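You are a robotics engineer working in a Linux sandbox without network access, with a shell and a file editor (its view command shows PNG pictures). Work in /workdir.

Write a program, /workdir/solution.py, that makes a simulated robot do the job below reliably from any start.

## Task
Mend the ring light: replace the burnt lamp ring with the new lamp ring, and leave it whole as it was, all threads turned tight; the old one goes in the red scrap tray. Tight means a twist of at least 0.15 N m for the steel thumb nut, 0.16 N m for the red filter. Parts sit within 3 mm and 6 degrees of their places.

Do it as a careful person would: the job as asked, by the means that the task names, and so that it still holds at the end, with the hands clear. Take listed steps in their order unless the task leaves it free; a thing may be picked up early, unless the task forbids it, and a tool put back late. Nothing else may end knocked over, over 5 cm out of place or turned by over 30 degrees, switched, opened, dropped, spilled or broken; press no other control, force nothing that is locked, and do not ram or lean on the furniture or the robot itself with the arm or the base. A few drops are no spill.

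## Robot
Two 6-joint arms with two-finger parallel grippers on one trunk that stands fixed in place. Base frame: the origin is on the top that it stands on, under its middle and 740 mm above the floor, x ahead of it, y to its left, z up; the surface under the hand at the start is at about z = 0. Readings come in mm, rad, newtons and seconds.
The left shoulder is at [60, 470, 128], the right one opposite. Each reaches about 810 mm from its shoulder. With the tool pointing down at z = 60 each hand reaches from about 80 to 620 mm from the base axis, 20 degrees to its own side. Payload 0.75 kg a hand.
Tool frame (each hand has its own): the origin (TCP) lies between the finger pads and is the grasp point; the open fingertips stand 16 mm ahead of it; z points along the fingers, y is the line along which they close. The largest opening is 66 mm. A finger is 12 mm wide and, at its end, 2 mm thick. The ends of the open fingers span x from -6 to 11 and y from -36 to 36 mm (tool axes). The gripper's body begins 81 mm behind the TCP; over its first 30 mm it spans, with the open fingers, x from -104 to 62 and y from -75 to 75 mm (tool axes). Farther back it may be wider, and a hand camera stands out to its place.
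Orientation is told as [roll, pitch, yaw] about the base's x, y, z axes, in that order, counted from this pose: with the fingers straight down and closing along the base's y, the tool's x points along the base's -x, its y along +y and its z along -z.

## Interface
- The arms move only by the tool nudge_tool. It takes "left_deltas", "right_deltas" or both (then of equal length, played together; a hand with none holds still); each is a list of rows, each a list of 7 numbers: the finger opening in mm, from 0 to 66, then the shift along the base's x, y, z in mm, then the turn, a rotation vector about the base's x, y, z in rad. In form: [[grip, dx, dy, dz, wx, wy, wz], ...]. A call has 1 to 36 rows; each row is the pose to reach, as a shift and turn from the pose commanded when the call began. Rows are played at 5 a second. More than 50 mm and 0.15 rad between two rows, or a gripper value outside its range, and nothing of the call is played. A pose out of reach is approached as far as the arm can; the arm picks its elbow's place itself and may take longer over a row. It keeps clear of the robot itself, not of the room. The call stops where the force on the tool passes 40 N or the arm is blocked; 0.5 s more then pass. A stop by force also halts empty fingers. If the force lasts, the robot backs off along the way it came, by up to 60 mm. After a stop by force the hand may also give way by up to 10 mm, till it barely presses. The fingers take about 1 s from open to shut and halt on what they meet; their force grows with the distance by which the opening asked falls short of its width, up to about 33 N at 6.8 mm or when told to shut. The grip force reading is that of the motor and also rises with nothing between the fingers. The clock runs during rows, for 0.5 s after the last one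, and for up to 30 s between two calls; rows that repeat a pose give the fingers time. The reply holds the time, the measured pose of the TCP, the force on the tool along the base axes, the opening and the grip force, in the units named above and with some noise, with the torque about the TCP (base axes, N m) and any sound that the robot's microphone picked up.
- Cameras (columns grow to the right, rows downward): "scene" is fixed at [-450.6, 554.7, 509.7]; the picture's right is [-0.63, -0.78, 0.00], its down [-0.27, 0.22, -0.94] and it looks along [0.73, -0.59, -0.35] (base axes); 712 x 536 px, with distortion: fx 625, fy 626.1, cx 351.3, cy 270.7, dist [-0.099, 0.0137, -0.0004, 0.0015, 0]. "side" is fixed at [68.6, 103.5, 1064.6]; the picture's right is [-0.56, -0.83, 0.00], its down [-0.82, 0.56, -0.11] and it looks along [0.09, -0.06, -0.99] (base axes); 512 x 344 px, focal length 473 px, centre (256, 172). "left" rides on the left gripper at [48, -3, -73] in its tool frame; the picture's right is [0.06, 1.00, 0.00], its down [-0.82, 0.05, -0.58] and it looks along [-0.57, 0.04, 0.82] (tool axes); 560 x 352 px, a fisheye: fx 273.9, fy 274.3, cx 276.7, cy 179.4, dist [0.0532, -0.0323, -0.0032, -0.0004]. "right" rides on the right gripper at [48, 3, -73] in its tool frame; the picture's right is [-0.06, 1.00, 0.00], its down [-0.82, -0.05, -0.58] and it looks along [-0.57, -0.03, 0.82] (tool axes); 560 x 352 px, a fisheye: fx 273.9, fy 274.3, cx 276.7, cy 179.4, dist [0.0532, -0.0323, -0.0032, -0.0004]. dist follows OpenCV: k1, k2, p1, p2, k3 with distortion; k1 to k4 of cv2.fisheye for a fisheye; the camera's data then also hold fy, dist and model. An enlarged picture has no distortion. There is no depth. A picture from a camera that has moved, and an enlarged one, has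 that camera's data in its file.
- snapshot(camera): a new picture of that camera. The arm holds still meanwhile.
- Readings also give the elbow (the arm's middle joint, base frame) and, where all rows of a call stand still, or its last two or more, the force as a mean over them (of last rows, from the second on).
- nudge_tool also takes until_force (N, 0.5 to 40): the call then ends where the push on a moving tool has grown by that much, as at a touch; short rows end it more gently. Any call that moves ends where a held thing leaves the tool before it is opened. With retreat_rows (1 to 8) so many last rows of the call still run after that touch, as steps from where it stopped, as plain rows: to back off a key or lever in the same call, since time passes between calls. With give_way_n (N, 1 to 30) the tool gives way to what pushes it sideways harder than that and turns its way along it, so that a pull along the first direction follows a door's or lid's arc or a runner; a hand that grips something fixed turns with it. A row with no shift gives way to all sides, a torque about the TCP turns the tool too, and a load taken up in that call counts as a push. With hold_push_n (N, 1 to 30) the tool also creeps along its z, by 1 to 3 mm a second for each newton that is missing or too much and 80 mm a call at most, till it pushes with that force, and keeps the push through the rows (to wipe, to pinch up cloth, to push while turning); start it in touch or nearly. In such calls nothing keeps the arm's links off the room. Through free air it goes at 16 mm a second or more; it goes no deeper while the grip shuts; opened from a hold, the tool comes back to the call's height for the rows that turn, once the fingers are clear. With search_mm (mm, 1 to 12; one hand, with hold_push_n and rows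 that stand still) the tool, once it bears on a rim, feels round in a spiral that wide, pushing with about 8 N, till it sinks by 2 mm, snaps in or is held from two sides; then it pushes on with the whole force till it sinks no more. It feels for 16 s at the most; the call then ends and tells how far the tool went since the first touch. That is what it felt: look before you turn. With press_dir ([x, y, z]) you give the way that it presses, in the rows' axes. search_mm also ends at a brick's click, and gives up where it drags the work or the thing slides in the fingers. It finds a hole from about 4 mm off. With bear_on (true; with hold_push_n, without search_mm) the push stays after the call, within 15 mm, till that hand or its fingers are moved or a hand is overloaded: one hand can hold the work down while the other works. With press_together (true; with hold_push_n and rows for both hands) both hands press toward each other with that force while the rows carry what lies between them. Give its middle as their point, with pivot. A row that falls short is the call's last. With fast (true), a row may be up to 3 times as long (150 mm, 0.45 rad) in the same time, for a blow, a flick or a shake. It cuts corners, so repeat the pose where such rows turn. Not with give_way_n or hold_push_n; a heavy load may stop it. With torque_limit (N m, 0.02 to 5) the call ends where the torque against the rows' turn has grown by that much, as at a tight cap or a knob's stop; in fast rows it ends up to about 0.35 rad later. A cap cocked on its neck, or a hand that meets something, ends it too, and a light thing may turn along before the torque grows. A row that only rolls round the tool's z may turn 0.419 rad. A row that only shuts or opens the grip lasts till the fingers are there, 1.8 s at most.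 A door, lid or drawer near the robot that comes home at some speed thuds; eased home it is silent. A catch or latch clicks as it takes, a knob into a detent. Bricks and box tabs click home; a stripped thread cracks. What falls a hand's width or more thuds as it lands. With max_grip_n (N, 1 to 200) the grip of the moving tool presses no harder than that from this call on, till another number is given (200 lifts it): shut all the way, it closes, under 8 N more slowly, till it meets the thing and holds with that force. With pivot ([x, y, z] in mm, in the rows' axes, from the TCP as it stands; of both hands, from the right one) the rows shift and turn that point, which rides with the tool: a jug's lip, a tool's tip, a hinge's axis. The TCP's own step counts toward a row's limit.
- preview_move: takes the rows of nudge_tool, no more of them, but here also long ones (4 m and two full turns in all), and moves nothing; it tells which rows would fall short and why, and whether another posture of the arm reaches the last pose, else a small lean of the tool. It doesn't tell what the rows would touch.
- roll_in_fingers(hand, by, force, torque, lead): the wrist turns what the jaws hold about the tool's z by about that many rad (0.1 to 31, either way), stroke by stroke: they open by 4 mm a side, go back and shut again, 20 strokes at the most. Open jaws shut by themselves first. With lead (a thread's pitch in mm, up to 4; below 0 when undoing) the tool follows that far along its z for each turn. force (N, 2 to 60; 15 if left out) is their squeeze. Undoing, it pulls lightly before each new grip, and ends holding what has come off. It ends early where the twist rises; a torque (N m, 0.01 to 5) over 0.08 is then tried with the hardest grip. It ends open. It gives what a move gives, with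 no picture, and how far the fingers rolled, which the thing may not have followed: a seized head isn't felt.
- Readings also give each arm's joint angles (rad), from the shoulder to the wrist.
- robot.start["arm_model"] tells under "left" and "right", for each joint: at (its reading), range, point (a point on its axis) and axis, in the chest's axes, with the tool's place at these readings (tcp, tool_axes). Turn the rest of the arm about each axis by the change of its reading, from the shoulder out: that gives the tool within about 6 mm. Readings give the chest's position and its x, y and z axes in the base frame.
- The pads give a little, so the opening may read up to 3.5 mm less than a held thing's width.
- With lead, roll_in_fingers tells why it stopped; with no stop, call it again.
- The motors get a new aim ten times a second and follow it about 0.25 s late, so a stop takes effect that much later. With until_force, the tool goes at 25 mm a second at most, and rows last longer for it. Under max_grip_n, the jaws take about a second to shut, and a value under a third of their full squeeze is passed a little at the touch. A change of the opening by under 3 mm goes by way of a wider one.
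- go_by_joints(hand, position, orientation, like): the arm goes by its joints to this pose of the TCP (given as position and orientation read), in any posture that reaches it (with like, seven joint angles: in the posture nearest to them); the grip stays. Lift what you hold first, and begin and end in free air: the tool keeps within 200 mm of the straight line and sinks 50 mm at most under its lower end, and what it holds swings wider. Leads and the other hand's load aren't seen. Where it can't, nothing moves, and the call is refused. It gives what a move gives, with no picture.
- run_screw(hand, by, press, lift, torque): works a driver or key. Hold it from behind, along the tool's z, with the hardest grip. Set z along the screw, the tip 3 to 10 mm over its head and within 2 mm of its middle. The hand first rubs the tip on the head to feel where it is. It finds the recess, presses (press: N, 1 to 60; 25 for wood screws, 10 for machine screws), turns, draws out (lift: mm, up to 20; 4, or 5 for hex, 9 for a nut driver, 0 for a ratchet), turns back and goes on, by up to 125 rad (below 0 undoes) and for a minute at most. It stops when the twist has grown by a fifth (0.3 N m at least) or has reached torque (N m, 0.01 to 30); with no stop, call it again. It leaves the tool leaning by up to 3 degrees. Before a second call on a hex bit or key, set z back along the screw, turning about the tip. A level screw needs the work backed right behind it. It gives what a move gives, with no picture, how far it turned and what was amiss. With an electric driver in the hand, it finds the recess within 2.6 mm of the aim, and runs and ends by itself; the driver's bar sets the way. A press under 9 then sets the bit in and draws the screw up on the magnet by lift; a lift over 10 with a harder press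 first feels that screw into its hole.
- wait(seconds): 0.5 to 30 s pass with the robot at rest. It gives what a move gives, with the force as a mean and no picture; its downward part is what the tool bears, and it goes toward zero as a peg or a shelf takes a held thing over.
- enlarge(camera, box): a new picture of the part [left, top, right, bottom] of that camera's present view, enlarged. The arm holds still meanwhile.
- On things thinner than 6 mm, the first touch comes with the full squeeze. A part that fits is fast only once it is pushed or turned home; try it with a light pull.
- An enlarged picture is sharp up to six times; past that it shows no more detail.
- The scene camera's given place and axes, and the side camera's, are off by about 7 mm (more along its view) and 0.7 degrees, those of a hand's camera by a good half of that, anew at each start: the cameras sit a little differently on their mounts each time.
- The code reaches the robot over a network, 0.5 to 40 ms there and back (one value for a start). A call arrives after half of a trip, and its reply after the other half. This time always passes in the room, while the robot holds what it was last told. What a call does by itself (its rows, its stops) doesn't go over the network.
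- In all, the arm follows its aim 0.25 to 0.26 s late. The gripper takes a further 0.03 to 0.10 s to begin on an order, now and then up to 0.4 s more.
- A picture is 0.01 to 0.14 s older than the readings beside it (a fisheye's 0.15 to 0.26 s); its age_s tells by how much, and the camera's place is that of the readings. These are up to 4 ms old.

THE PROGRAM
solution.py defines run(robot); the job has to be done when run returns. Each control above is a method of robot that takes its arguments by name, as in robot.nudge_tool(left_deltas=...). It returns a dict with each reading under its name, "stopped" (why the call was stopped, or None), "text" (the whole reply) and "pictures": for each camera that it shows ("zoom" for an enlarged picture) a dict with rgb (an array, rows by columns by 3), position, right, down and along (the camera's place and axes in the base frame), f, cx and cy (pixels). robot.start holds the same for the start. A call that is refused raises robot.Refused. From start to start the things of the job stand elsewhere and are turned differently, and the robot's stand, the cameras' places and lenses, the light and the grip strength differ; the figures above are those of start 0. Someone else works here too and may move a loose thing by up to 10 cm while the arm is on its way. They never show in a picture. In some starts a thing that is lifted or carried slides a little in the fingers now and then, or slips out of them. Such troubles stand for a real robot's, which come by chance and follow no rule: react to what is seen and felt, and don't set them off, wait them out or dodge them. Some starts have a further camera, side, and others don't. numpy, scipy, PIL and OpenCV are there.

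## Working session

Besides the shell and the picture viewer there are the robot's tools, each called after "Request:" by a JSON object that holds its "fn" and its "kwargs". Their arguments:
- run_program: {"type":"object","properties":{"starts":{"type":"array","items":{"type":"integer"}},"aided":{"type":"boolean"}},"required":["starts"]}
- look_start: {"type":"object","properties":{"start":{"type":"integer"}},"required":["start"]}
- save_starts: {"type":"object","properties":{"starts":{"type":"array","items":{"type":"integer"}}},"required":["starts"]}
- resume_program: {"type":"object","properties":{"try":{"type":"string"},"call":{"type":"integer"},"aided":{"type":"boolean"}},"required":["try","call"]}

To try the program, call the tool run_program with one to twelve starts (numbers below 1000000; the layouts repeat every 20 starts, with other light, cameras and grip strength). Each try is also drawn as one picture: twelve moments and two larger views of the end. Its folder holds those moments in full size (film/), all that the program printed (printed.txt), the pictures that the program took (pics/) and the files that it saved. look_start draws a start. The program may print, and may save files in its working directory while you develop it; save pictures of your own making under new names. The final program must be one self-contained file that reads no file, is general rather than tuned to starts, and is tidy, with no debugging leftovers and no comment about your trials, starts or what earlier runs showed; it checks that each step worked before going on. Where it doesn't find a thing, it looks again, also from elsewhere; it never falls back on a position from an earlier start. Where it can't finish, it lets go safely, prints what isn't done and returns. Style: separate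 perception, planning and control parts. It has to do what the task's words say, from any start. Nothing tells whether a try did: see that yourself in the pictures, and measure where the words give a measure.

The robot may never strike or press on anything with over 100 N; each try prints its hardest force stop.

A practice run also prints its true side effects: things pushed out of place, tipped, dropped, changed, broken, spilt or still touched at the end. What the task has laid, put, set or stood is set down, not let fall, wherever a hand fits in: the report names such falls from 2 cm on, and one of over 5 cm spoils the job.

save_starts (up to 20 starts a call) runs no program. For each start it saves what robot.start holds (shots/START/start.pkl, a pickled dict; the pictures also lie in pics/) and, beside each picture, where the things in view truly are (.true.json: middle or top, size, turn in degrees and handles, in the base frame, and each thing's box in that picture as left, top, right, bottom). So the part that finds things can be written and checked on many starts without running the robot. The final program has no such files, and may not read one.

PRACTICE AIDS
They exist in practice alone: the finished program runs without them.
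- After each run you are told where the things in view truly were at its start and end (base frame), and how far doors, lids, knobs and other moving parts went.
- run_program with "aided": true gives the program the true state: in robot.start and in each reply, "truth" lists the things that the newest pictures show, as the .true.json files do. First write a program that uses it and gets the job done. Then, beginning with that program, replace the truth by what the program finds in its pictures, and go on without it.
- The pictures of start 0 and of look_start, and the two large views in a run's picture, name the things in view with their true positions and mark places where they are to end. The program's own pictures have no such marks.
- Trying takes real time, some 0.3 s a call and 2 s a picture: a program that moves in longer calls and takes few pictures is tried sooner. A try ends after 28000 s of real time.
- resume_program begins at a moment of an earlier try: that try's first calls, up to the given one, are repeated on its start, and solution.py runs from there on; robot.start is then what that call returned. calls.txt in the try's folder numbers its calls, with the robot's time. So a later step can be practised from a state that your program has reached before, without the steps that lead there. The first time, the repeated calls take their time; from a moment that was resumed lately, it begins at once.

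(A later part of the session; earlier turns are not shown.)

```bash
cd /workdir; ls; ls runs; wc -l src/*.py dev/*.py; cat mk.sh; sed -n 75,200p runs/008_start0/log.txt | cut -c1-200
```

```text
__pycache__
dev
mk.sh
mont.py
pics
runs
shots
solution.py
src
start0
v
002_start0
003_start6
004_start0
005_start0
006_start0
007_start0
008_start0
  153 src/a_geometry.py
   50 src/b2_parts.py
  130 src/b_shapes.py
  204 src/c_vision.py
  123 src/e_hand.py
   21 dev/dbg.py
   28 dev/dims0.py
   29 dev/e1.py
   66 dev/e2.py
  157 dev/ef.py
   23 dev/g.py
   96 dev/h1.py
   19 dev/m0.py
   29 dev/t1.py
   50 dev/t2.py
   23 dev/t3.py
   14 dev/t4.py
   14 dev/t5.py
   32 dev/t6.py
   36 dev/t7.py
 1297 total
cd /workdir; cat src/a_geometry.py src/b_shapes.py src/b2_parts.py src/c_vision.py src/e_hand.py dev/dbg.py dev/$1.py > solution.py; python3 -m py_compile solution.py
  go False 5.6 [ 0.24  0.04 -0.1  -0.33 -1.17  0.9 ]
look 0.79 innov [-0.12  0.15  0.08 -0.14 -0.05  0.28] tcp [ -0.8  43.4 139.1] tilt [0.22 0.24]
  go True 1.4 [ 0.04  0.31 -0.02  0.3   0.31  0.1 ]
     [-1.53 -0.14  0.4 ] yaw -170 w 22.1 F [-0.6  1.1 -0.6] M [ 0.2  -0.06  0.  ] [([260.0, 123.0, 125.0], 85.0, 0), ([260.0, 37.0, 125.0], -90.0, 0)]
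     [ 0.06 -0.05  1.43] yaw 9 w 22.2 F [-0.4  3.7 -0.5] M [-0.51 -0.17 -0.04] [([260.0, 123.0, 126.0], -96.0, 0), ([260.0, 37.0, 125.0], -90.0, 0)]
     [ 0.15 -0.16  1.55] yaw 10 w 22.6 F [  1.3   0.4 -10.5] M [-0.4  -0.25 -0.02] [([260.0, 123.0, 126.0], -95.0, 0), ([260.0, 37.0, 125.0], -90.0, 0)]
  go False 5.7 [ 0.28 -0.04 -0.28 -0.71 -1.85  1.24]
look 0.79 innov [ 0.15  0.03 -0.08 -0.69  0.08 -0.27] tcp [ -0.63  44.85 139.75] tilt [-0.08  0.12]
  go True 5.8 [ 0.1  -0.04  0.23 -0.23 -0.4  -0.34]
     [-0.95  0.17  1.37] yaw -170 w 22.2 F [-0.8  0.6 -0.8] M [0.   0.09 0.  ] [([260.0, 123.0, 126.0], -95.0, 0), ([260.0, 37.0, 125.0], -90.0, 0)]
     [-0.36 -0.38  2.68] yaw 9 w 22.5 F [-2.1  3.2 -0.8] M [-0.39 -0.25  0.  ] [([260.0, 123.0, 126.0], 84.0, 0), ([260.0, 37.0, 125.0], -90.0, 0)]
     [-0.29 -0.5   2.8 ] yaw 9 w 22.5 F [ -0.1   0.4 -11.3] M [-0.36 -0.22 -0.1 ] [([260.0, 123.0, 126.0], 84.0, 0), ([260.0, 37.0, 125.0], -90.0, 0)]
  go True 2.2 [-0.11 -0.09  0.01 -0.11  0.47 -0.04]
look 0.80 innov [ 0.03 -0.14 -0.12  0.37  0.47 -0.38] tcp [ -0.54  42.08 141.9 ] tilt [-0.22 -0.18]
  go True 2.5 [ 0.01 -0.07 -0.03 -0.55 -0.17 -0.13]
     [-1.26 -0.05  1.64] yaw -170 w 22.4 F [ 1.7 -2.1 -0.5] M [0.08 0.11 0.02] [([260.0, 123.0, 126.0], 84.0, 0), ([260.0, 37.0, 125.0], -90.0, 0)]
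     [-0.01 -0.59  3.05] yaw 9 w 22.5 F [-1.4  3.1 -0.3] M [-0.44 -0.26 -0.08] [([260.0, 123.0, 127.0], -97.0, 0), ([260.0, 37.0, 125.0], -90.0, 0)]
     [ 0.02 -0.63  3.11] yaw 9 w 22.6 F [  1.7  -2.  -10.6] M [-0.33 -0.22 -0.06] [([260.0, 123.0, 127.0], -96.0, 0), ([260.0, 37.0, 125.0], -90.0, 0)]
  go True 3.4 [ 0.08 -0.04  0.19  0.12  0.05  0.11]
look 0.80 innov [-0.    0.02  0.07  0.21 -0.24 -0.13] tcp [  0.05  42.84 142.02] tilt [ 0.02 -0.1 ]
  go False 5.8 [-0.34  0.09 -0.21 -0.22  1.11 -0.53]
     [-1.07 -0.34  2.29] yaw -170 w 22.4 F [ 0.2 -1.3  0.3] M [ 0.18  0.17 -0.04] [([260.0, 123.0, 127.0], -96.0, 0), ([260.0, 37.0, 125.0], -90.0, 0)]
     [-0.33 -0.18  3.31] yaw 9 w 22.2 F [-0.8  2.7  0.5] M [-0.46 -0.18 -0.03] [([260.0, 123.0, 127.0], 84.0, 0), ([260.0, 37.0, 125.0], -90.0, 0)]
     [-0.23 -0.19  3.44] yaw 9 w 22.3 F [ -0.5   0.5 -10.1] M [-0.33 -0.28 -0.07] [([260.0, 123.0, 127.0], 84.0, 0), ([260.0, 37.0, 125.0], -90.0, 0)]
  go True 3.3 [-0.07  0.01 -0.1   0.15 -0.02 -0.27]
look 0.80 innov [-0.13  0.18  0.11 -0.41 -0.08  0.42] tcp [  0.23  42.19 143.33] tilt [ 0.3  -0.09]
  go True 3.6 [ 0.08  0.21  0.07  0.25 -0.05  0.01]
     [-0.52  0.07  2.49] yaw -170 w 22.4 F [-0.3 -0.4 -0.7] M [-0.01  0.02  0.  ] [([260.0, 123.0, 127.0], 84.0, 0), ([260.0, 37.0, 125.0], -90.0, 0)]
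     [ 0.4  -0.18  3.27] yaw 9 w 22.4 F [ 0.4  0.8 -0.5] M [-0.2  -0.19 -0.03] [([260.0, 123.0, 128.0], -96.0, 0), ([260.0, 37.0, 125.0], -90.0, 0)]
     [ 0.44 -0.23  3.41] yaw 10 w 22.4 F [ 0.3  0.5 -9.3] M [-0.35 -0.3  -0.03] [([260.0, 123.0, 128.0], -96.0, 0), ([260.0, 37.0, 125.0], -90.0, 0)]
  go True 2.2 [-0.13 -0.02  0.19 -0.12 -0.16 -0.4 ]
look 0.79 innov [ 0.06 -0.09 -0.07  0.04 -0.01 -0.16] tcp [ -0.16  43.19 143.8 ] tilt [-0.06 -0.24]
  go False 5.9 [ 0.19 -0.34 -0.09 -1.42 -0.85  1.13]
     [-2.42  0.38  1.81] yaw -170 w 22.2 F [ 2.6 -4.1  0.1] M [0.25 0.14 0.02] [([260.0, 123.0, 128.0], -96.0, 0), ([260.0, 37.0, 125.0], -90.0, 0)]
     [2.26 0.07 3.19] yaw 10 w 22.3 F [ 3.  -1.2 -0.4] M [-0.48 -0.31 -0.04] [([260.0, 123.0, 128.0], 83.0, 0), ([260.0, 37.0, 125.0], -90.0, 0)]
     [2.26 0.44 4.25] yaw 10 w 22.3 F [  4.2  -3.5 -14.3] M [-0.3  -0.3  -0.02] [([260.0, 123.0, 128.0], 84.0, 0), ([260.0, 37.0, 125.0], -90.0, 0)]
  go False 5.6 [ 0.07 -0.09  0.   -0.03  0.53 -0.65]
look 0.79 innov [-0.04  0.07 -0.1  -0.42 -0.07 -0.27] tcp [  0.75  42.56 144.11] tilt [-0.03  0.1 ]
  go True 2.5 [0.06 0.1  0.11 0.33 0.34 0.24]
     [-0.02 -0.22  3.28] yaw -170 w 22.3 F [ 1.4 -2.3  0.7] M [ 0.18  0.14 -0.02] [([260.0, 123.0, 128.0], 79.0, 0), ([260.0, 37.0, 125.0], -90.0, 0)]
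     [-0.38  0.14  4.71] yaw 10 w 22.4 F [-1.3  1.6 -0.3] M [-0.4  -0.11 -0.06] [([260.0, 123.0, 129.0], -99.0, 0), ([260.0, 37.0, 125.0], -90.0, 0)]
     [-0.35  0.09  4.87] yaw 10 w 22.4 F [ -0.5  -0.1 -11.7] M [-0.42 -0.24 -0.08] [([260.0, 123.0, 129.0], -99.0, 0), ([260.0, 37.0, 125.0], -90.0, 0)]
  go True 3.3 [ 0.03 -0.13  0.    0.1  -0.17  0.49]
look 0.80 innov [ 0.09 -0.19  0.05  0.88  0.13  0.07] tcp [ -0.62  43.   143.37] tilt [-0.27 -0.18]
  go True 2.5 [ 0.01  0.2  -0.08  0.21 -0.11 -0.38]
     [-0.42 -0.12  4.68] yaw -170 w 22.2 F [-0.3  2.1  0.6] M [-0.02 -0.03 -0.01] [([260.0, 123.0, 129.0], -99.0, 0), ([260.0, 37.0, 125.0], -90.0, 0)]
     [-1.2   0.05  5.64] yaw 9 w 22.2 F [-3.3  3.1 -2.2] M [-0.23 -0.13 -0.06] [([260.0, 123.0, 129.0], 81.0, 0), ([260.0, 37.0, 125.0], -90.0, 0)]
     [-1.17  0.    5.68] yaw 10 w 22.2 F [  1.1  -1.6 -13.2] M [-0.33 -0.26 -0.05] [([260.0, 123.0, 129.0], 82.0, 0), ([260.0, 37.0, 125.0], -90.0, 0)]
  go True 5.6 [-0.13  0.03  0.05  0.42  0.19  0.04]
look 0.80 innov [-0.05  0.    0.1   0.51  0.65  0.27] tcp [ -0.68  41.74 143.79] tilt [ 0.02 -0.12]
  go False 5.9 [ 0.27 -0.14 -0.05 -0.69 -1.11  1.25]
     [-1.38 -0.32  3.25] yaw -170 w 22.5 F [ 1.6 -4.2 -0.9] M [0.09 0.08 0.02] [([260.0, 123.0, 129.0], 82.0, 0), ([260.0, 37.0, 125.0], -90.0, 0)]
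     [-0.92 -0.83  3.74] yaw 10 w 22.5 F [ 0.6  0.6 -4.3] M [-0.49 -0.22  0.  ] [([260.0, 123.0, 130.0], -97.0, 0), ([260.0, 37.0, 125.0], -90.0, 0)]
     [-0.57 -0.78  4.14] yaw 10 w 22.5 F [  0.9  -1.1 -12.8] M [-0.4  -0.24 -0.05] [([260.0, 123.0, 130.0], -97.0, 0), ([260.0, 37.0, 125.0], -90.0, 0)]
  go False 5.7 [ 0.    0.08  0.18 -0.06  0.25 -0.97]
look 0.79 innov [ 0.02  0.11 -0.04 -0.81 -0.81  0.24] tcp [  0.88  43.75 145.6 ] tilt [0.19 0.01]
  go False 5.9 [ 0.04  0.04  0.14  0.44 -0.22  1.28]
look 0.80 innov [-0.13  0.09  0.14  0.03  0.5  -0.85] tcp [  0.41  41.3  165.36] tilt [0.02 0.35]
     [  0.41  41.3  165.36] yaw -170 w 32.6 F [ 2.9 -4.8  1.4] M [0.12 0.13 0.03] [([260.0, 123.0, 130.0], -97.0, 0), ([260.0, 37.0, 125.0], -90.0, 0)]
  go True 2.0 [-0.36  0.   -0.24 -1.57 -0.88 -3.46]
  go True 3.3 [ 0.09  0.03 -0.46  0.79  0.45  0.67]
     [260.85 219.69  34.33] yaw -170 w 32.6 F [-0.7  0.1 -0.7] M [-0.03  0.04  0.03] [([260.0, 123.0, 130.0], -97.0, 0), ([260.0, 37.0, 125.0], -90.0, 0)]
     [258.72 220.4   17.84] yaw -170 w 32.6 F [-0.7 -0.6 -0.5] M [ 0.08  0.03 -0.03] [([260.0, 123.0, 130.0], -97.0, 0), ([260.0, 37.0, 125.0], -90.0, 0)]
     [257.95 221.08  17.59] yaw -170 w 38.6 F [-0.2 -0.7 -1.6] M [ 0.   -0.05 -0.02] [([260.0, 123.0, 130.0], -97.0, 0), ([260.0, 37.0, 125.0], -90.0, 0)]
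  go True 1.3 [-0.5   0.31  0.22  0.64  0.6  -2.55]
  go True 2.0 [-0.14  0.1  -0.24 -0.03  2.72 -1.51]
     [  0.43 137.31 166.51] yaw -170 w 38.6 F [-2.3  2.2 -1. ] M [-0.12 -0.08 -0.01] [([260.0, 123.0, 130.0], -97.0, 0), ([260.0, 37.0, 125.0], -90.0, 0)]
  go True 2.5 [ 0.7  -0.15  0.12 -0.01 -1.5   3.66]
  go True 4.5 [ 0.11  0.01 -0.06 -1.    0.2  -0.69]
look 0.75 innov [-0.01 -0.05 -0.    0.55  0.23  0.88] tcp [ -1.46 -43.79 165.12] tilt [-0.04  0.07]
  go True 4.3 [-0.15  0.04 -0.15 -0.21  0.12 -0.27]
look 0.75 innov [-0.01  0.   -0.1  -0.71 -0.5   0.58] tcp [  1.08 -42.99 152.35] tilt [ 0.15 -0.3 ]
  go False 6.3 [ 0.11 -0.03  0.05 -0.17 -0.08  0.82]
look 0.74 innov [-0.1  -0.09  0.08  1.04 -0.48 -0.48] tcp [ -1.9  -42.67 139.6 ] tilt [-0.13  0.2 ]
     [-2.02  0.59  0.01] yaw -170 w 22.4 F [ 2.9 -6.2  0.1] M [ 0.33 -0.02  0.02] [([260.0, 123.0, 130.0], -97.0, 0), ([260.0, 37.0, 125.0], -90.0, 0)]
     [-1.08 -0.3   1.35] yaw 9 w 22.4 F [ 1.4  0.7 -4.6] M [-0.36 -0.28 -0.03] [([260.0, 123.0, 130.0], -97.0, 0), ([260.0, 37.0, 125.0], 84.0, 0)]
     [-1.04 -0.39  1.44] yaw 10 w 22.4 F [  0.9  -0.9 -12.9] M [-0.42 -0.27 -0.01] [([260.0, 123.0, 130.0], -97.0, 0), ([260.0, 37.0, 125.0], 84.0, 0)]
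  go False 5.7 [-0.06  0.05  0.04 -0.1  -0.37 -1.82]
look 0.78 innov [-0.12  0.03 -0.03 -0.07  0.1   1.34] tcp [ -0.55 -43.44 141.  ] tilt [0.12 0.02]
  go True 2.5 [ 0.07 -0.08 -0.3  -0.15 -0.39  0.27]
     [-0.95  0.31  1.55] yaw -170 w 22.1 F [-2.1  2.7 -0.2] M [-0.06 -0.02 -0.03] [([260.0, 123.0, 130.0], -97.0, 0), ([260.0, 37.0, 125.0], 81.0, 0)]
     [-1.07  0.17  2.91] yaw 9 w 22.1 F [-3.6  5.9  0.2] M [-0.27 -0.1  -0.05] [([260.0, 123.0, 130.0], -97.0, 0), ([260.0, 37.0, 126.0], -98.0, 0)]
     [-1.05  0.11  2.97] yaw 9 w 22.1 F [-1.5  4.2 -8.5] M [-0.32 -0.21 -0.04] [([260.0, 123.0, 130.0], -97.0, 0), ([260.0, 37.0, 126.0], -98.0, 0)]
  go False 5.7 [-0.11  0.04 -0.02  0.09  1.01  0.76]
look 0.78 innov [ 0.2  -0.18 -0.04 -0.21  0.92 -0.91] tcp [  0.33 -44.87 141.31] tilt [-0.11 -0.35]
  go False 5.8 [ 0.01  0.04 -0.07  0.24 -0.19 -2.78]
     [-0.27 -0.33  3.56] yaw -170 w 22.3 F [ 3.3 -6.5  4.5] M [0.34 0.08 0.02] [([260.0, 123.0, 130.0], -97.0, 0), ([260.0, 37.0, 126.0], -98.0, 0)]
     [-1.17 -0.65  4.56] yaw 10 w 22.1 F [-0.6  1.8  0.5] M [ 0.05 -0.09 -0.06] [([260.0, 123.0, 130.0], -97.0, 0), ([260.0, 37.0, 126.0], 82.0, 0)]
     [-1.1  -0.79  4.7 ] yaw 10 w 22.1 F [-1.4  2.2 -9.4] M [-0.32 -0.21 -0.07] [([260.0, 123.0, 130.0], -97.0, 0), ([260.0, 37.0, 126.0], 82.0, 0)]
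  go False 5.7 [-0.23 -0.03  0.02 -0.02  0.61 -0.15]
look 0.78 innov [-0.17  0.35  0.02 -1.51 -0.98 -0.09] tcp [  1.5  -42.95 141.74] tilt [ 0.4  -0.11]
  go False 5.8 [-0.1  -0.02 -0.18  0.92  1.    0.48]
     [ 0.4   0.35 -1.03] yaw -170 w 22.2 F [ 2.1 -3.5  3. ] M [0.4  0.15 0.01] [([260.0, 123.0, 130.0], -97.0, 0), ([260.0, 37.0, 126.0], 83.0, 0)]
     [0.71 0.01 0.33] yaw 10 w 22.3 F [-2.8  6.7 -0.9] M [-0.46 -0.33 -0.03] [([260.0, 123.0, 130.0], -97.0, 0), ([260.0, 37.0, 127.0], -97.0, 0)]
     [ 0.78 -0.13  0.46] yaw 10 w 22.4 F [-2.8  6.5 -7.8] M [-0.48 -0.29 -0.07] [([260.0, 123.0, 130.0], -97.0, 0), ([260.0, 37.0, 127.0], -97.0, 0)]
  go True 5.7 [-0.01  0.02 -0.12  0.03 -0.39 -0.42]
look 0.78 innov [ 0.04 -0.04  0.08  0.4   0.41 -0.03] tcp [ -0.91 -43.65 143.  ] tilt [ 0.04 -0.16]
  go False 5.8 [ 0.37 -0.06 -0.09  0.8  -0.74  1.81]
     [0.13 0.43 0.07] yaw -170 w 22.1 F [ 0.9 -3.6 -0.1] M [ 0.11 -0.02  0.01] [([260.0, 123.0, 130.0], -97.0, 0), ([260.0, 37.0, 127.0], -97.0, 0)]
     [ 0.35 -0.01  0.93] yaw 10 w 22.4 F [-2.9  4.6 -3.2] M [-0.51 -0.23 -0.1 ] [([260.0, 123.0, 130.0], -97.0, 0), ([260.0, 37.0, 127.0], 83.0, 0)]
     [ 0.23 -0.13  1.08] yaw 10 w 22.5 F [ -1.1   1.8 -10.9] M [-0.52 -0.21 -0.02] [([260.0, 123.0, 130.0], -97.0, 0), ([260.0, 37.0, 127.0], 83.0, 0)]
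  go True 5.7 [-0.05 -0.03 -0.19 -0.23 -0.41  0.11]
look 0.78 innov [ 0.02 -0.06 -0.03  0.66  0.17  0.11] tcp [ -1.29 -43.53 142.19] tilt [-0.07 -0.11]
  go True 4.7 [-0.09  0.06  0.2   0.48 -0.04  0.02]
     [-0.43  0.05  2.49] yaw -170 w 22.1 F [-1.2  4.8  0.4] M [-0.23 -0.09 -0.02] [([260.0, 123.0, 130.0], -97.0, 0), ([260.0, 37.0, 127.0], 83.0, 0)]
     [-0.03 -0.54  3.75] yaw 9 w 22.3 F [-2.7  7.3  0. ] M [-0.37 -0.08 -0.04] [([260.0, 123.0, 130.0], -97.0, 0), ([260.0, 37.0, 128.0], -96.0, 0)]
     [-0.01 -0.59  3.87] yaw 10 w 22.4 F [ -2.8   6.6 -10.8] M [-0.37 -0.22 -0.02] [([260.0, 123.0, 130.0], -97.0, 0), ([260.0, 37.0, 128.0], -96.0, 0)]
  go True 2.2 [-0.06 -0.04 -0.02 -0.29  0.14 -0.24]
look 0.78 innov [ 0.08 -0.15 -0.01  0.81  0.34 -0.2 ] tcp [ -1.66 -43.89 143.8 ] tilt [-0.19 -0.22]
  go False 5.9 [ 0.16 -0.14  0.14 -0.09  0.87  0.17]
     [-0.63 -0.51  2.26] yaw -170 w 22.4 F [ 1.8 -3.4  4.6] M [0.26 0.05 0.02] [([260.0, 123.0, 130.0], -97.0, 0), ([260.0, 37.0, 128.0], -96.0, 0)]
     [-1.88 -0.9   3.34] yaw 9 w 22.3 F [-3.2  7.4  0.2] M [-0.48 -0.14 -0.02] [([260.0, 123.0, 130.0], -97.0, 0), ([260.0, 37.0, 128.0], 83.0, 0)]
     [-1.8  -1.08  3.45] yaw 9 w 22.3 F [-3.8  6.5 -8.1] M [-0.41 -0.27  0.01] [([260.0, 123.0, 130.0], -97.0, 0), ([260.0, 37.0, 128.0], 84.0, 0)]
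  go False 5.8 [-0.17 -0.06 -0.23  0.37  0.66 -2.17]
look 0.77 innov [-0.03 -0.07 -0.01 -0.41 -0.22 -0.08] tcp [  1.02 -43.66 145.27] tilt [-0.11 -0.14]
  go False 5.8 [ 0.03  0.07  0.16 -0.8  -0.21 -0.36]
     [-1.51 -0.05  3.6 ] yaw -170 w 22.4 F [ 1.1 -1.8  3.4] M [0.21 0.02 0.01] [([260.0, 123.0, 130.0], -97.0, 0), ([260.0, 37.0, 128.0], 84.0, 0)]
     [-0.64 -0.98  4.75] yaw 10 w 22.5 F [ 0.   2.3 -0.6] M [-0.42 -0.11 -0.02] [([260.0, 123.0, 130.0], -97.0, 0), ([260.0, 37.0, 129.0], -96.0, 0)]
     [-0.41 -1.03  4.86] yaw 10 w 22.3 F [-0.2  2.4 -9.3] M [-0.44 -0.28  0.01] [([260.0, 123.0, 130.0], -97.0, 0), ([260.0, 37.0, 129.0], -96.0, 0)]
  go False 5.6 [-0.15  0.01 -0.06  0.14  0.05  1.42]
look 0.78 innov [ 0.    0.15 -0.06 -0.62 -0.39  1.15] tcp [  0.85 -42.62 141.7 ] tilt [ 0.22 -0.2 ]
  go False 5.9 [-0.12 -0.02  0.06 -1.07  1.02  0.75]
     [-2.57 -0.22  3.26] yaw -170 w 22.4 F [-0.6  0.9  0.1] M [ 0.03 -0.08  0.  ] [([260.0, 123.0, 130.0], -97.0, 0), ([260.0, 37.0, 129.0], -96.0, 0)]
     [ 1.05 -0.59  4.58] yaw 9 w 22.6 F [-2.5  6.1 -1.6] M [-0.45 -0.27 -0.02] [([260.0, 123.0, 130.0], -97.0, 0), ([260.0, 37.0, 129.0], 83.0, 0)]
     [ 1.47 -0.46  4.62] yaw 10 w 22.5 F [-0.6  3.8 -9.9] M [-0.38 -0.3  -0.01] [([260.0, 123.0, 130.0], -97.0, 0), ([260.0, 37.0, 129.0], 84.0, 0)]
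  go False 5.7 [ 0.15  0.01 -0.2   0.82 -1.11  1.09]
```

```bash
cd /workdir; cat src/a_geometry.py src/b_shapes.py src/b2_parts.py
```

```text
"""Mend the ring light: take it apart, swap the lamp ring, and put it together again.

Lengths are in mm, angles in rad, poses are 4 x 4 matrices. The file has five parts: geometry,
the shapes of things, perception, planning, and control (one hand, then the job itself).
"""
import math
from dataclasses import dataclass

import cv2
import numpy as np
from scipy import ndimage
from scipy.optimize import least_squares
from scipy.spatial import ConvexHull
from scipy.spatial.transform import Rotation

# ======================================================================================
# Geometry
# ======================================================================================

DOWN = np.diag([-1.0, 1.0, -1.0])
UP = np.array([0.0, 0.0, 1.0])


class Trouble(Exception):
    """A step could not be done."""


def turn(vector):
    return cv2.Rodrigues(np.array(vector, float))[0]


def turn_vector(R):
    return Rotation.from_matrix(R).as_rotvec()


def pose(R=None, p=(0, 0, 0)):
    T = np.eye(4)
    T[:3, 3] = p
    if R is not None:
        T[:3, :3] = R
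    return T


def shift(x, y, z):
    return pose(None, (x, y, z))


def standing(p, yaw=0.0):
    """The pose of a thing that stands upright at p."""
    return pose(turn([0, 0, yaw]), p)


def pointing_down(p, yaw):
    """The pose of a tool at p with its fingers straight down."""
    return pose(turn([0, 0, yaw]) @ DOWN, p)


def inv(T):
    return pose(T[:3, :3].T, -T[:3, :3].T @ T[:3, 3])


def apply(T, points):
    return np.asarray(points, float) @ T[:3, :3].T + T[:3, 3]


def twist(x, pivot=(0, 0, 0)):
    """The pose that turns by x[:3] about a pivot and shifts by x[3:]."""
    R = turn(x[:3])
    return pose(R, pivot - R @ pivot + x[3:])


def gap(A, B, pivot=(0, 0, 0)):
    """The x for which B = A @ twist(x, pivot)."""
    E = inv(A) @ B
    return np.r_[turn_vector(E[:3, :3]), apply(E, pivot) - pivot]


def spread(degrees, mm):
    """Standard deviations for the six parts of a twist."""
    return np.r_[np.radians(degrees) * np.ones(3), mm * np.ones(3)]


def wrap(angle, period=2 * math.pi):
    return (angle + period / 2) % period - period / 2


def yaw_of(T):
    """The turn about the vertical of an upright thing or of a tool that points down."""
    return math.atan2(-T[0, 1], T[1, 1])


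def tilt_of(T):
    return math.acos(np.clip(T[2, 2], -1, 1))


def orthonormal(columns):
    u, _, vt = np.linalg.svd(np.array(columns, float).T)
    return u @ vt


def heading(angle):
    return np.array([math.cos(angle), math.sin(angle), 0.0])


class Kinematics:
    """One arm's six joints, as the robot describes them."""

    JOINTS = [0, 1, 3, 4, 5, 6]

    def __init__(self, start, side):
        model = start["arm_model"][side]
        chest = pose(orthonormal(start["chest axes"]), start["chest position"])
        self.rest = np.array(model["at"])[self.JOINTS]
        self.limits = np.array(model["range"])[self.JOINTS]
        self.points = apply(chest, np.array(model["point"])[self.JOINTS])
        axes = np.array(model["axis"])[self.JOINTS] @ chest[:3, :3].T
        self.axes = axes / np.linalg.norm(axes, axis=1, keepdims=True)
        self.tool = chest @ pose(orthonormal(model["tool_axes"]), model["tcp"])
        self.shoulder, elbow, wrist = self.points[[1, 2, 4]]
        self.span = np.linalg.norm(elbow - self.shoulder) + np.linalg.norm(wrist - elbow)
        self.hand_length = np.linalg.norm(self.tool[:3, 3] - wrist)

    def chain(self, q):
        T, axes, points = np.eye(4), [], []
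        for axis, point, angle in zip(self.axes, self.points, q - self.rest):
            axes.append(T[:3, :3] @ axis)
            points.append(apply(T, point))
            R = turn(axis * angle)
            T = T @ pose(R, point - R @ point)
        return T @ self.tool, np.array(axes), np.array(points)

    def forward(self, q):
        return self.chain(q)[0]

    def inverse(self, T, q):
        """The joint angles near q that bring the tool to T, or as near to it as the arm gets."""
        q = np.array(q, float)
        for _ in range(25):
            F, axes, points = self.chain(q)
            J = np.r_[axes.T * 200, np.cross(axes, F[:3, 3] - points).T]
            error = np.r_[turn_vector(T[:3, :3] @ F[:3, :3].T) * 200, T[:3, 3] - F[:3, 3]]
            step = np.linalg.solve(J.T @ J + 4 * np.eye(6), J.T @ error)
            q += step * min(1, 0.3 / max(abs(step).max(), 1e-9))
            if abs(step).max() < 2e-5:
                break
        return q

    def spare_reach(self, p):
        """How much farther the arm could stretch with the tool pointing down at p."""
        wrist = np.asarray(p, float) + UP * self.hand_length
        return self.span - np.linalg.norm(wrist - self.shoulder, axis=-1)


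# ======================================================================================
# Shapes
# ======================================================================================

def circle(centre, radius, count):
    """Points on a circle and the tangents there."""
    a = np.arange(count) * 2 * math.pi / count
    return np.array(centre) + radius * np.c_[np.cos(a), np.sin(a)], np.c_[-np.sin(a), np.cos(a)]


def lifted(points, z):
    return np.c_[points, np.full(len(points), z)]


class Prism:
    """A convex solid with upright sides; bores are (x, y, radius). Its edges count by weight."""

    def __init__(self, outline, z0, z1, bores=(), weight=1.0, foot=True):
        self.outline = np.array(outline, float)
        self.z0, self.z1, self.bores, self.weight, self.foot = z0, z1, bores, weight, foot
        sides = np.roll(self.outline, -1, 0) - self.outline
        self.lengths = np.linalg.norm(sides, axis=1)
        self.tangents = sides / self.lengths[:, None]
        self.normals = np.c_[self.tangents[:, 1], -self.tangents[:, 0]]
        walls = np.c_[lifted(self.normals, 0), -(self.normals * self.outline).sum(1)]
        self.planes = np.r_[walls, [[0, 0, 1, -z1], [0, 0, -1, z0]]]

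    def rim(self, step):
        counts = np.maximum(1, np.round(self.lengths / step)).astype(int)
        side = np.repeat(np.arange(len(counts)), counts)
        along = np.concatenate([(np.arange(n) + 0.5) / n for n in counts]) * self.lengths[side]
        return self.outline[side] + self.tangents[side] * along[:, None], self.tangents[side]

    def flanks(self, eye):
        facing = ((eye[:2] - self.outline) * self.normals).sum(1) > 0
        return self.outline[facing != np.roll(facing, 1)]

    def edges(self, eye, step):
        """Points on the edges that face an eye, and the edges' directions there."""
        rim, tangents = self.rim(step)
        facing = ((eye[:2] - rim) * np.c_[tangents[:, 1], -tangents[:, 0]]).sum(1) > 0
        found = []
        for z, face_seen, wanted in ((self.z1, eye[2] > self.z1, True),
                                     (self.z0, eye[2] < self.z0, self.foot or eye[2] < self.z0)):
            seen = (facing | face_seen) & wanted
            found.append((lifted(rim[seen], z), lifted(tangents[seen], 0)))
            for x, y, radius in self.bores if face_seen else ():
                points, along = circle((x, y), radius, max(14, int(2 * math.pi * radius / step)))
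                found.append((lifted(points, z), lifted(along, 0)))
        heights = np.arange(self.z0 + step / 2, self.z1 - step / 4, step)
        for corner in self.flanks(eye):
            found.append((np.c_[np.tile(corner, (len(heights), 1)), heights],
                          np.tile(UP, (len(heights), 1))))
        return tuple(np.concatenate(column) for column in zip(*found))


class Round(Prism):
    """An upright cylinder."""

    def __init__(self, radius, z0, z1, at=(0, 0), bore=0, **options):
        self.centre, self.radius = np.array(at, float), radius
        bores = [(*at, bore)] if bore else ()
        super().__init__(circle(at, radius, 18)[0], z0, z1, bores, **options)

    def rim(self, step):
        return circle(self.centre, self.radius, max(10, int(2 * math.pi * self.radius / step)))

    def flanks(self, eye):
        towards = eye[:2] - self.centre
        distance = np.linalg.norm(towards)
        if distance <= self.radius:
            return []
        a = math.atan2(towards[1], towards[0]) + np.array([-1, 1]) * math.acos(self.radius / distance)
        return self.centre + self.radius * np.c_[np.cos(a), np.sin(a)]


class Wire:
    """Straight edges that hide nothing."""

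    weight = 1.0
    planes = np.array([[0.0, 0.0, 0.0, 1.0]])

    def __init__(self, segments):
        self.segments = np.array(segments, float)

    def edges(self, eye, step):
        points, directions = [], []
        for a, b in self.segments:
            length = np.linalg.norm(b - a)
            along = np.linspace(0.1, 0.9, max(4, int(2 * length / step)))
            points.append(a + (b - a) * along[:, None])
            directions.append(np.tile((b - a) / length, (len(along), 1)))
        return np.concatenate(points), np.concatenate(directions)


def block(half_x, half_y, z0, z1, **options):
    corners = [(half_x, -half_y), (half_x, half_y), (-half_x, half_y), (-half_x, -half_y)]
    return Prism(corners, z0, z1, **options)


def lozenge(z0, z1, **options):
    """The outline that the lamp clamp and the shelf under the rings share."""
    half = [(26, -14), (26, 14), (10, 52.9), (-10, 52.9)]
    return Prism(half + [(-x, -y) for x, y in half], z0, z1, **options)


# The gripper, in its tool frame.
TIP = 16.0              # the fingertips stand this far ahead of the TCP
WIDEST = 66.0


def finger_edges(width):
    """The edges of the two fingers that the hand's camera sees in outline."""
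    edges = [[(8.5, -0.18, 16), (-1.4, -0.18, 16.1)],
             [(-1.6, -0.15, 15.7), (-14.5, 3.43, -19.6)],
             [(8.63, 1.9, 15.1), (15.8, 17.37, -20.4)]]
    return [Wire([[(x, side * (width / 2 + y), z) for x, y, z in edge]
                  for edge in edges for side in (1, -1)])]


def finger_hulls(width):
    """The bounding planes of each finger, a little generous."""
    levels = ((17, (-3.5, 10.5), (-0.8, 3)), (-45, (-27, 25), (3, 30)), (-80, (-33, 37), (3, 30)))
    hulls = []
    for side in (1, -1):
        corners = [(x, side * (width / 2 + y), z) for z, xs, ys in levels for x in xs for y in ys]
        hulls.append(np.unique(ConvexHull(corners).equations.round(6), axis=0))
    return hulls


# The ring light, with its origin on the table under the barrel and its posts along y.
POST_Y = 43.0
BARREL_TOP = 125.0
STUD_TOP = 125.0
FRAME = [block(44.3, 59.4, 0, 8), block(22.1, 22.1, 7, 57, weight=0.5, foot=False),
         block(19.7, 35.6, 7, 34.6, weight=0.5, foot=False), lozenge(57, 62),
         Round(12, 62, BARREL_TOP, foot=False, weight=0)]
FRAME += [Round(5.9, 62, 109, (0, y), foot=False) for y in (-POST_Y, POST_Y)]
FRAME += [Round(4.15, 7, 8.5, (x, y), foot=False) for x in (-33.1, 33.1) for y in (-48.1, 48.1)]


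@dataclass(eq=False)
class Part:
    """A part of the light. Its own origin is the middle of its underside."""

    name: str
    kind: str           # "ring", "clamp", "nut" or "filter"
    colour: str
    width: float        # across the faces that the fingers hold
    height: float
    hold: float         # the height of the fingertips above its underside when it is held
    seat: tuple         # its place in the light's frame

    def solids(self, x=0.0, y=0.0, z=0.0, foot=True):
        if self.kind == "ring":
            return [Round(25.7, z, z + self.height, (x, y), bore=13.3, foot=foot)]
        if self.kind == "clamp":
            return [lozenge(z, z + self.height)]
        if self.kind == "nut":
            return [Round(11.4, z + 5.2, z + 15.6, (x, y), bore=3.6)]
        return [Round(17.35, z, z + 14.1, (x, y), foot=foot)]


def list_parts():
    """The parts from the bottom up, and the new lamp ring."""
    return [Part("burnt lamp ring", "ring", "brown", 52, 12, 4, (0, 0, 62)),
            Part("reflector ring", "ring", "gold", 52, 12, 3.5, (0, 0, 76)),
            Part("diffuser ring", "ring", "grey", 52, 10, 3, (0, 0, 88)),
            Part("polariser ring", "ring", "blue", 52, 10, 3, (0, 0, 98)),
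            Part("lamp clamp", "clamp", "black", 52, 8, 1.5, (0, 0, 109)),
            Part("left thumb nut", "nut", "grey", 24, 16, 7, (0, POST_Y, 117)),
            Part("right thumb nut", "nut", "grey", 24, 16, 7, (0, -POST_Y, 117)),
            Part("red filter", "filter", "red", 35, 14, 4.5, (0, 0, 117)),
            Part("new lamp ring", "ring", "green", 52, 12, 4, (0, 0, 62))]


def light_solids(mounted):
    return FRAME + [s for part in mounted for s in part.solids(*part.seat, foot=False)]
```

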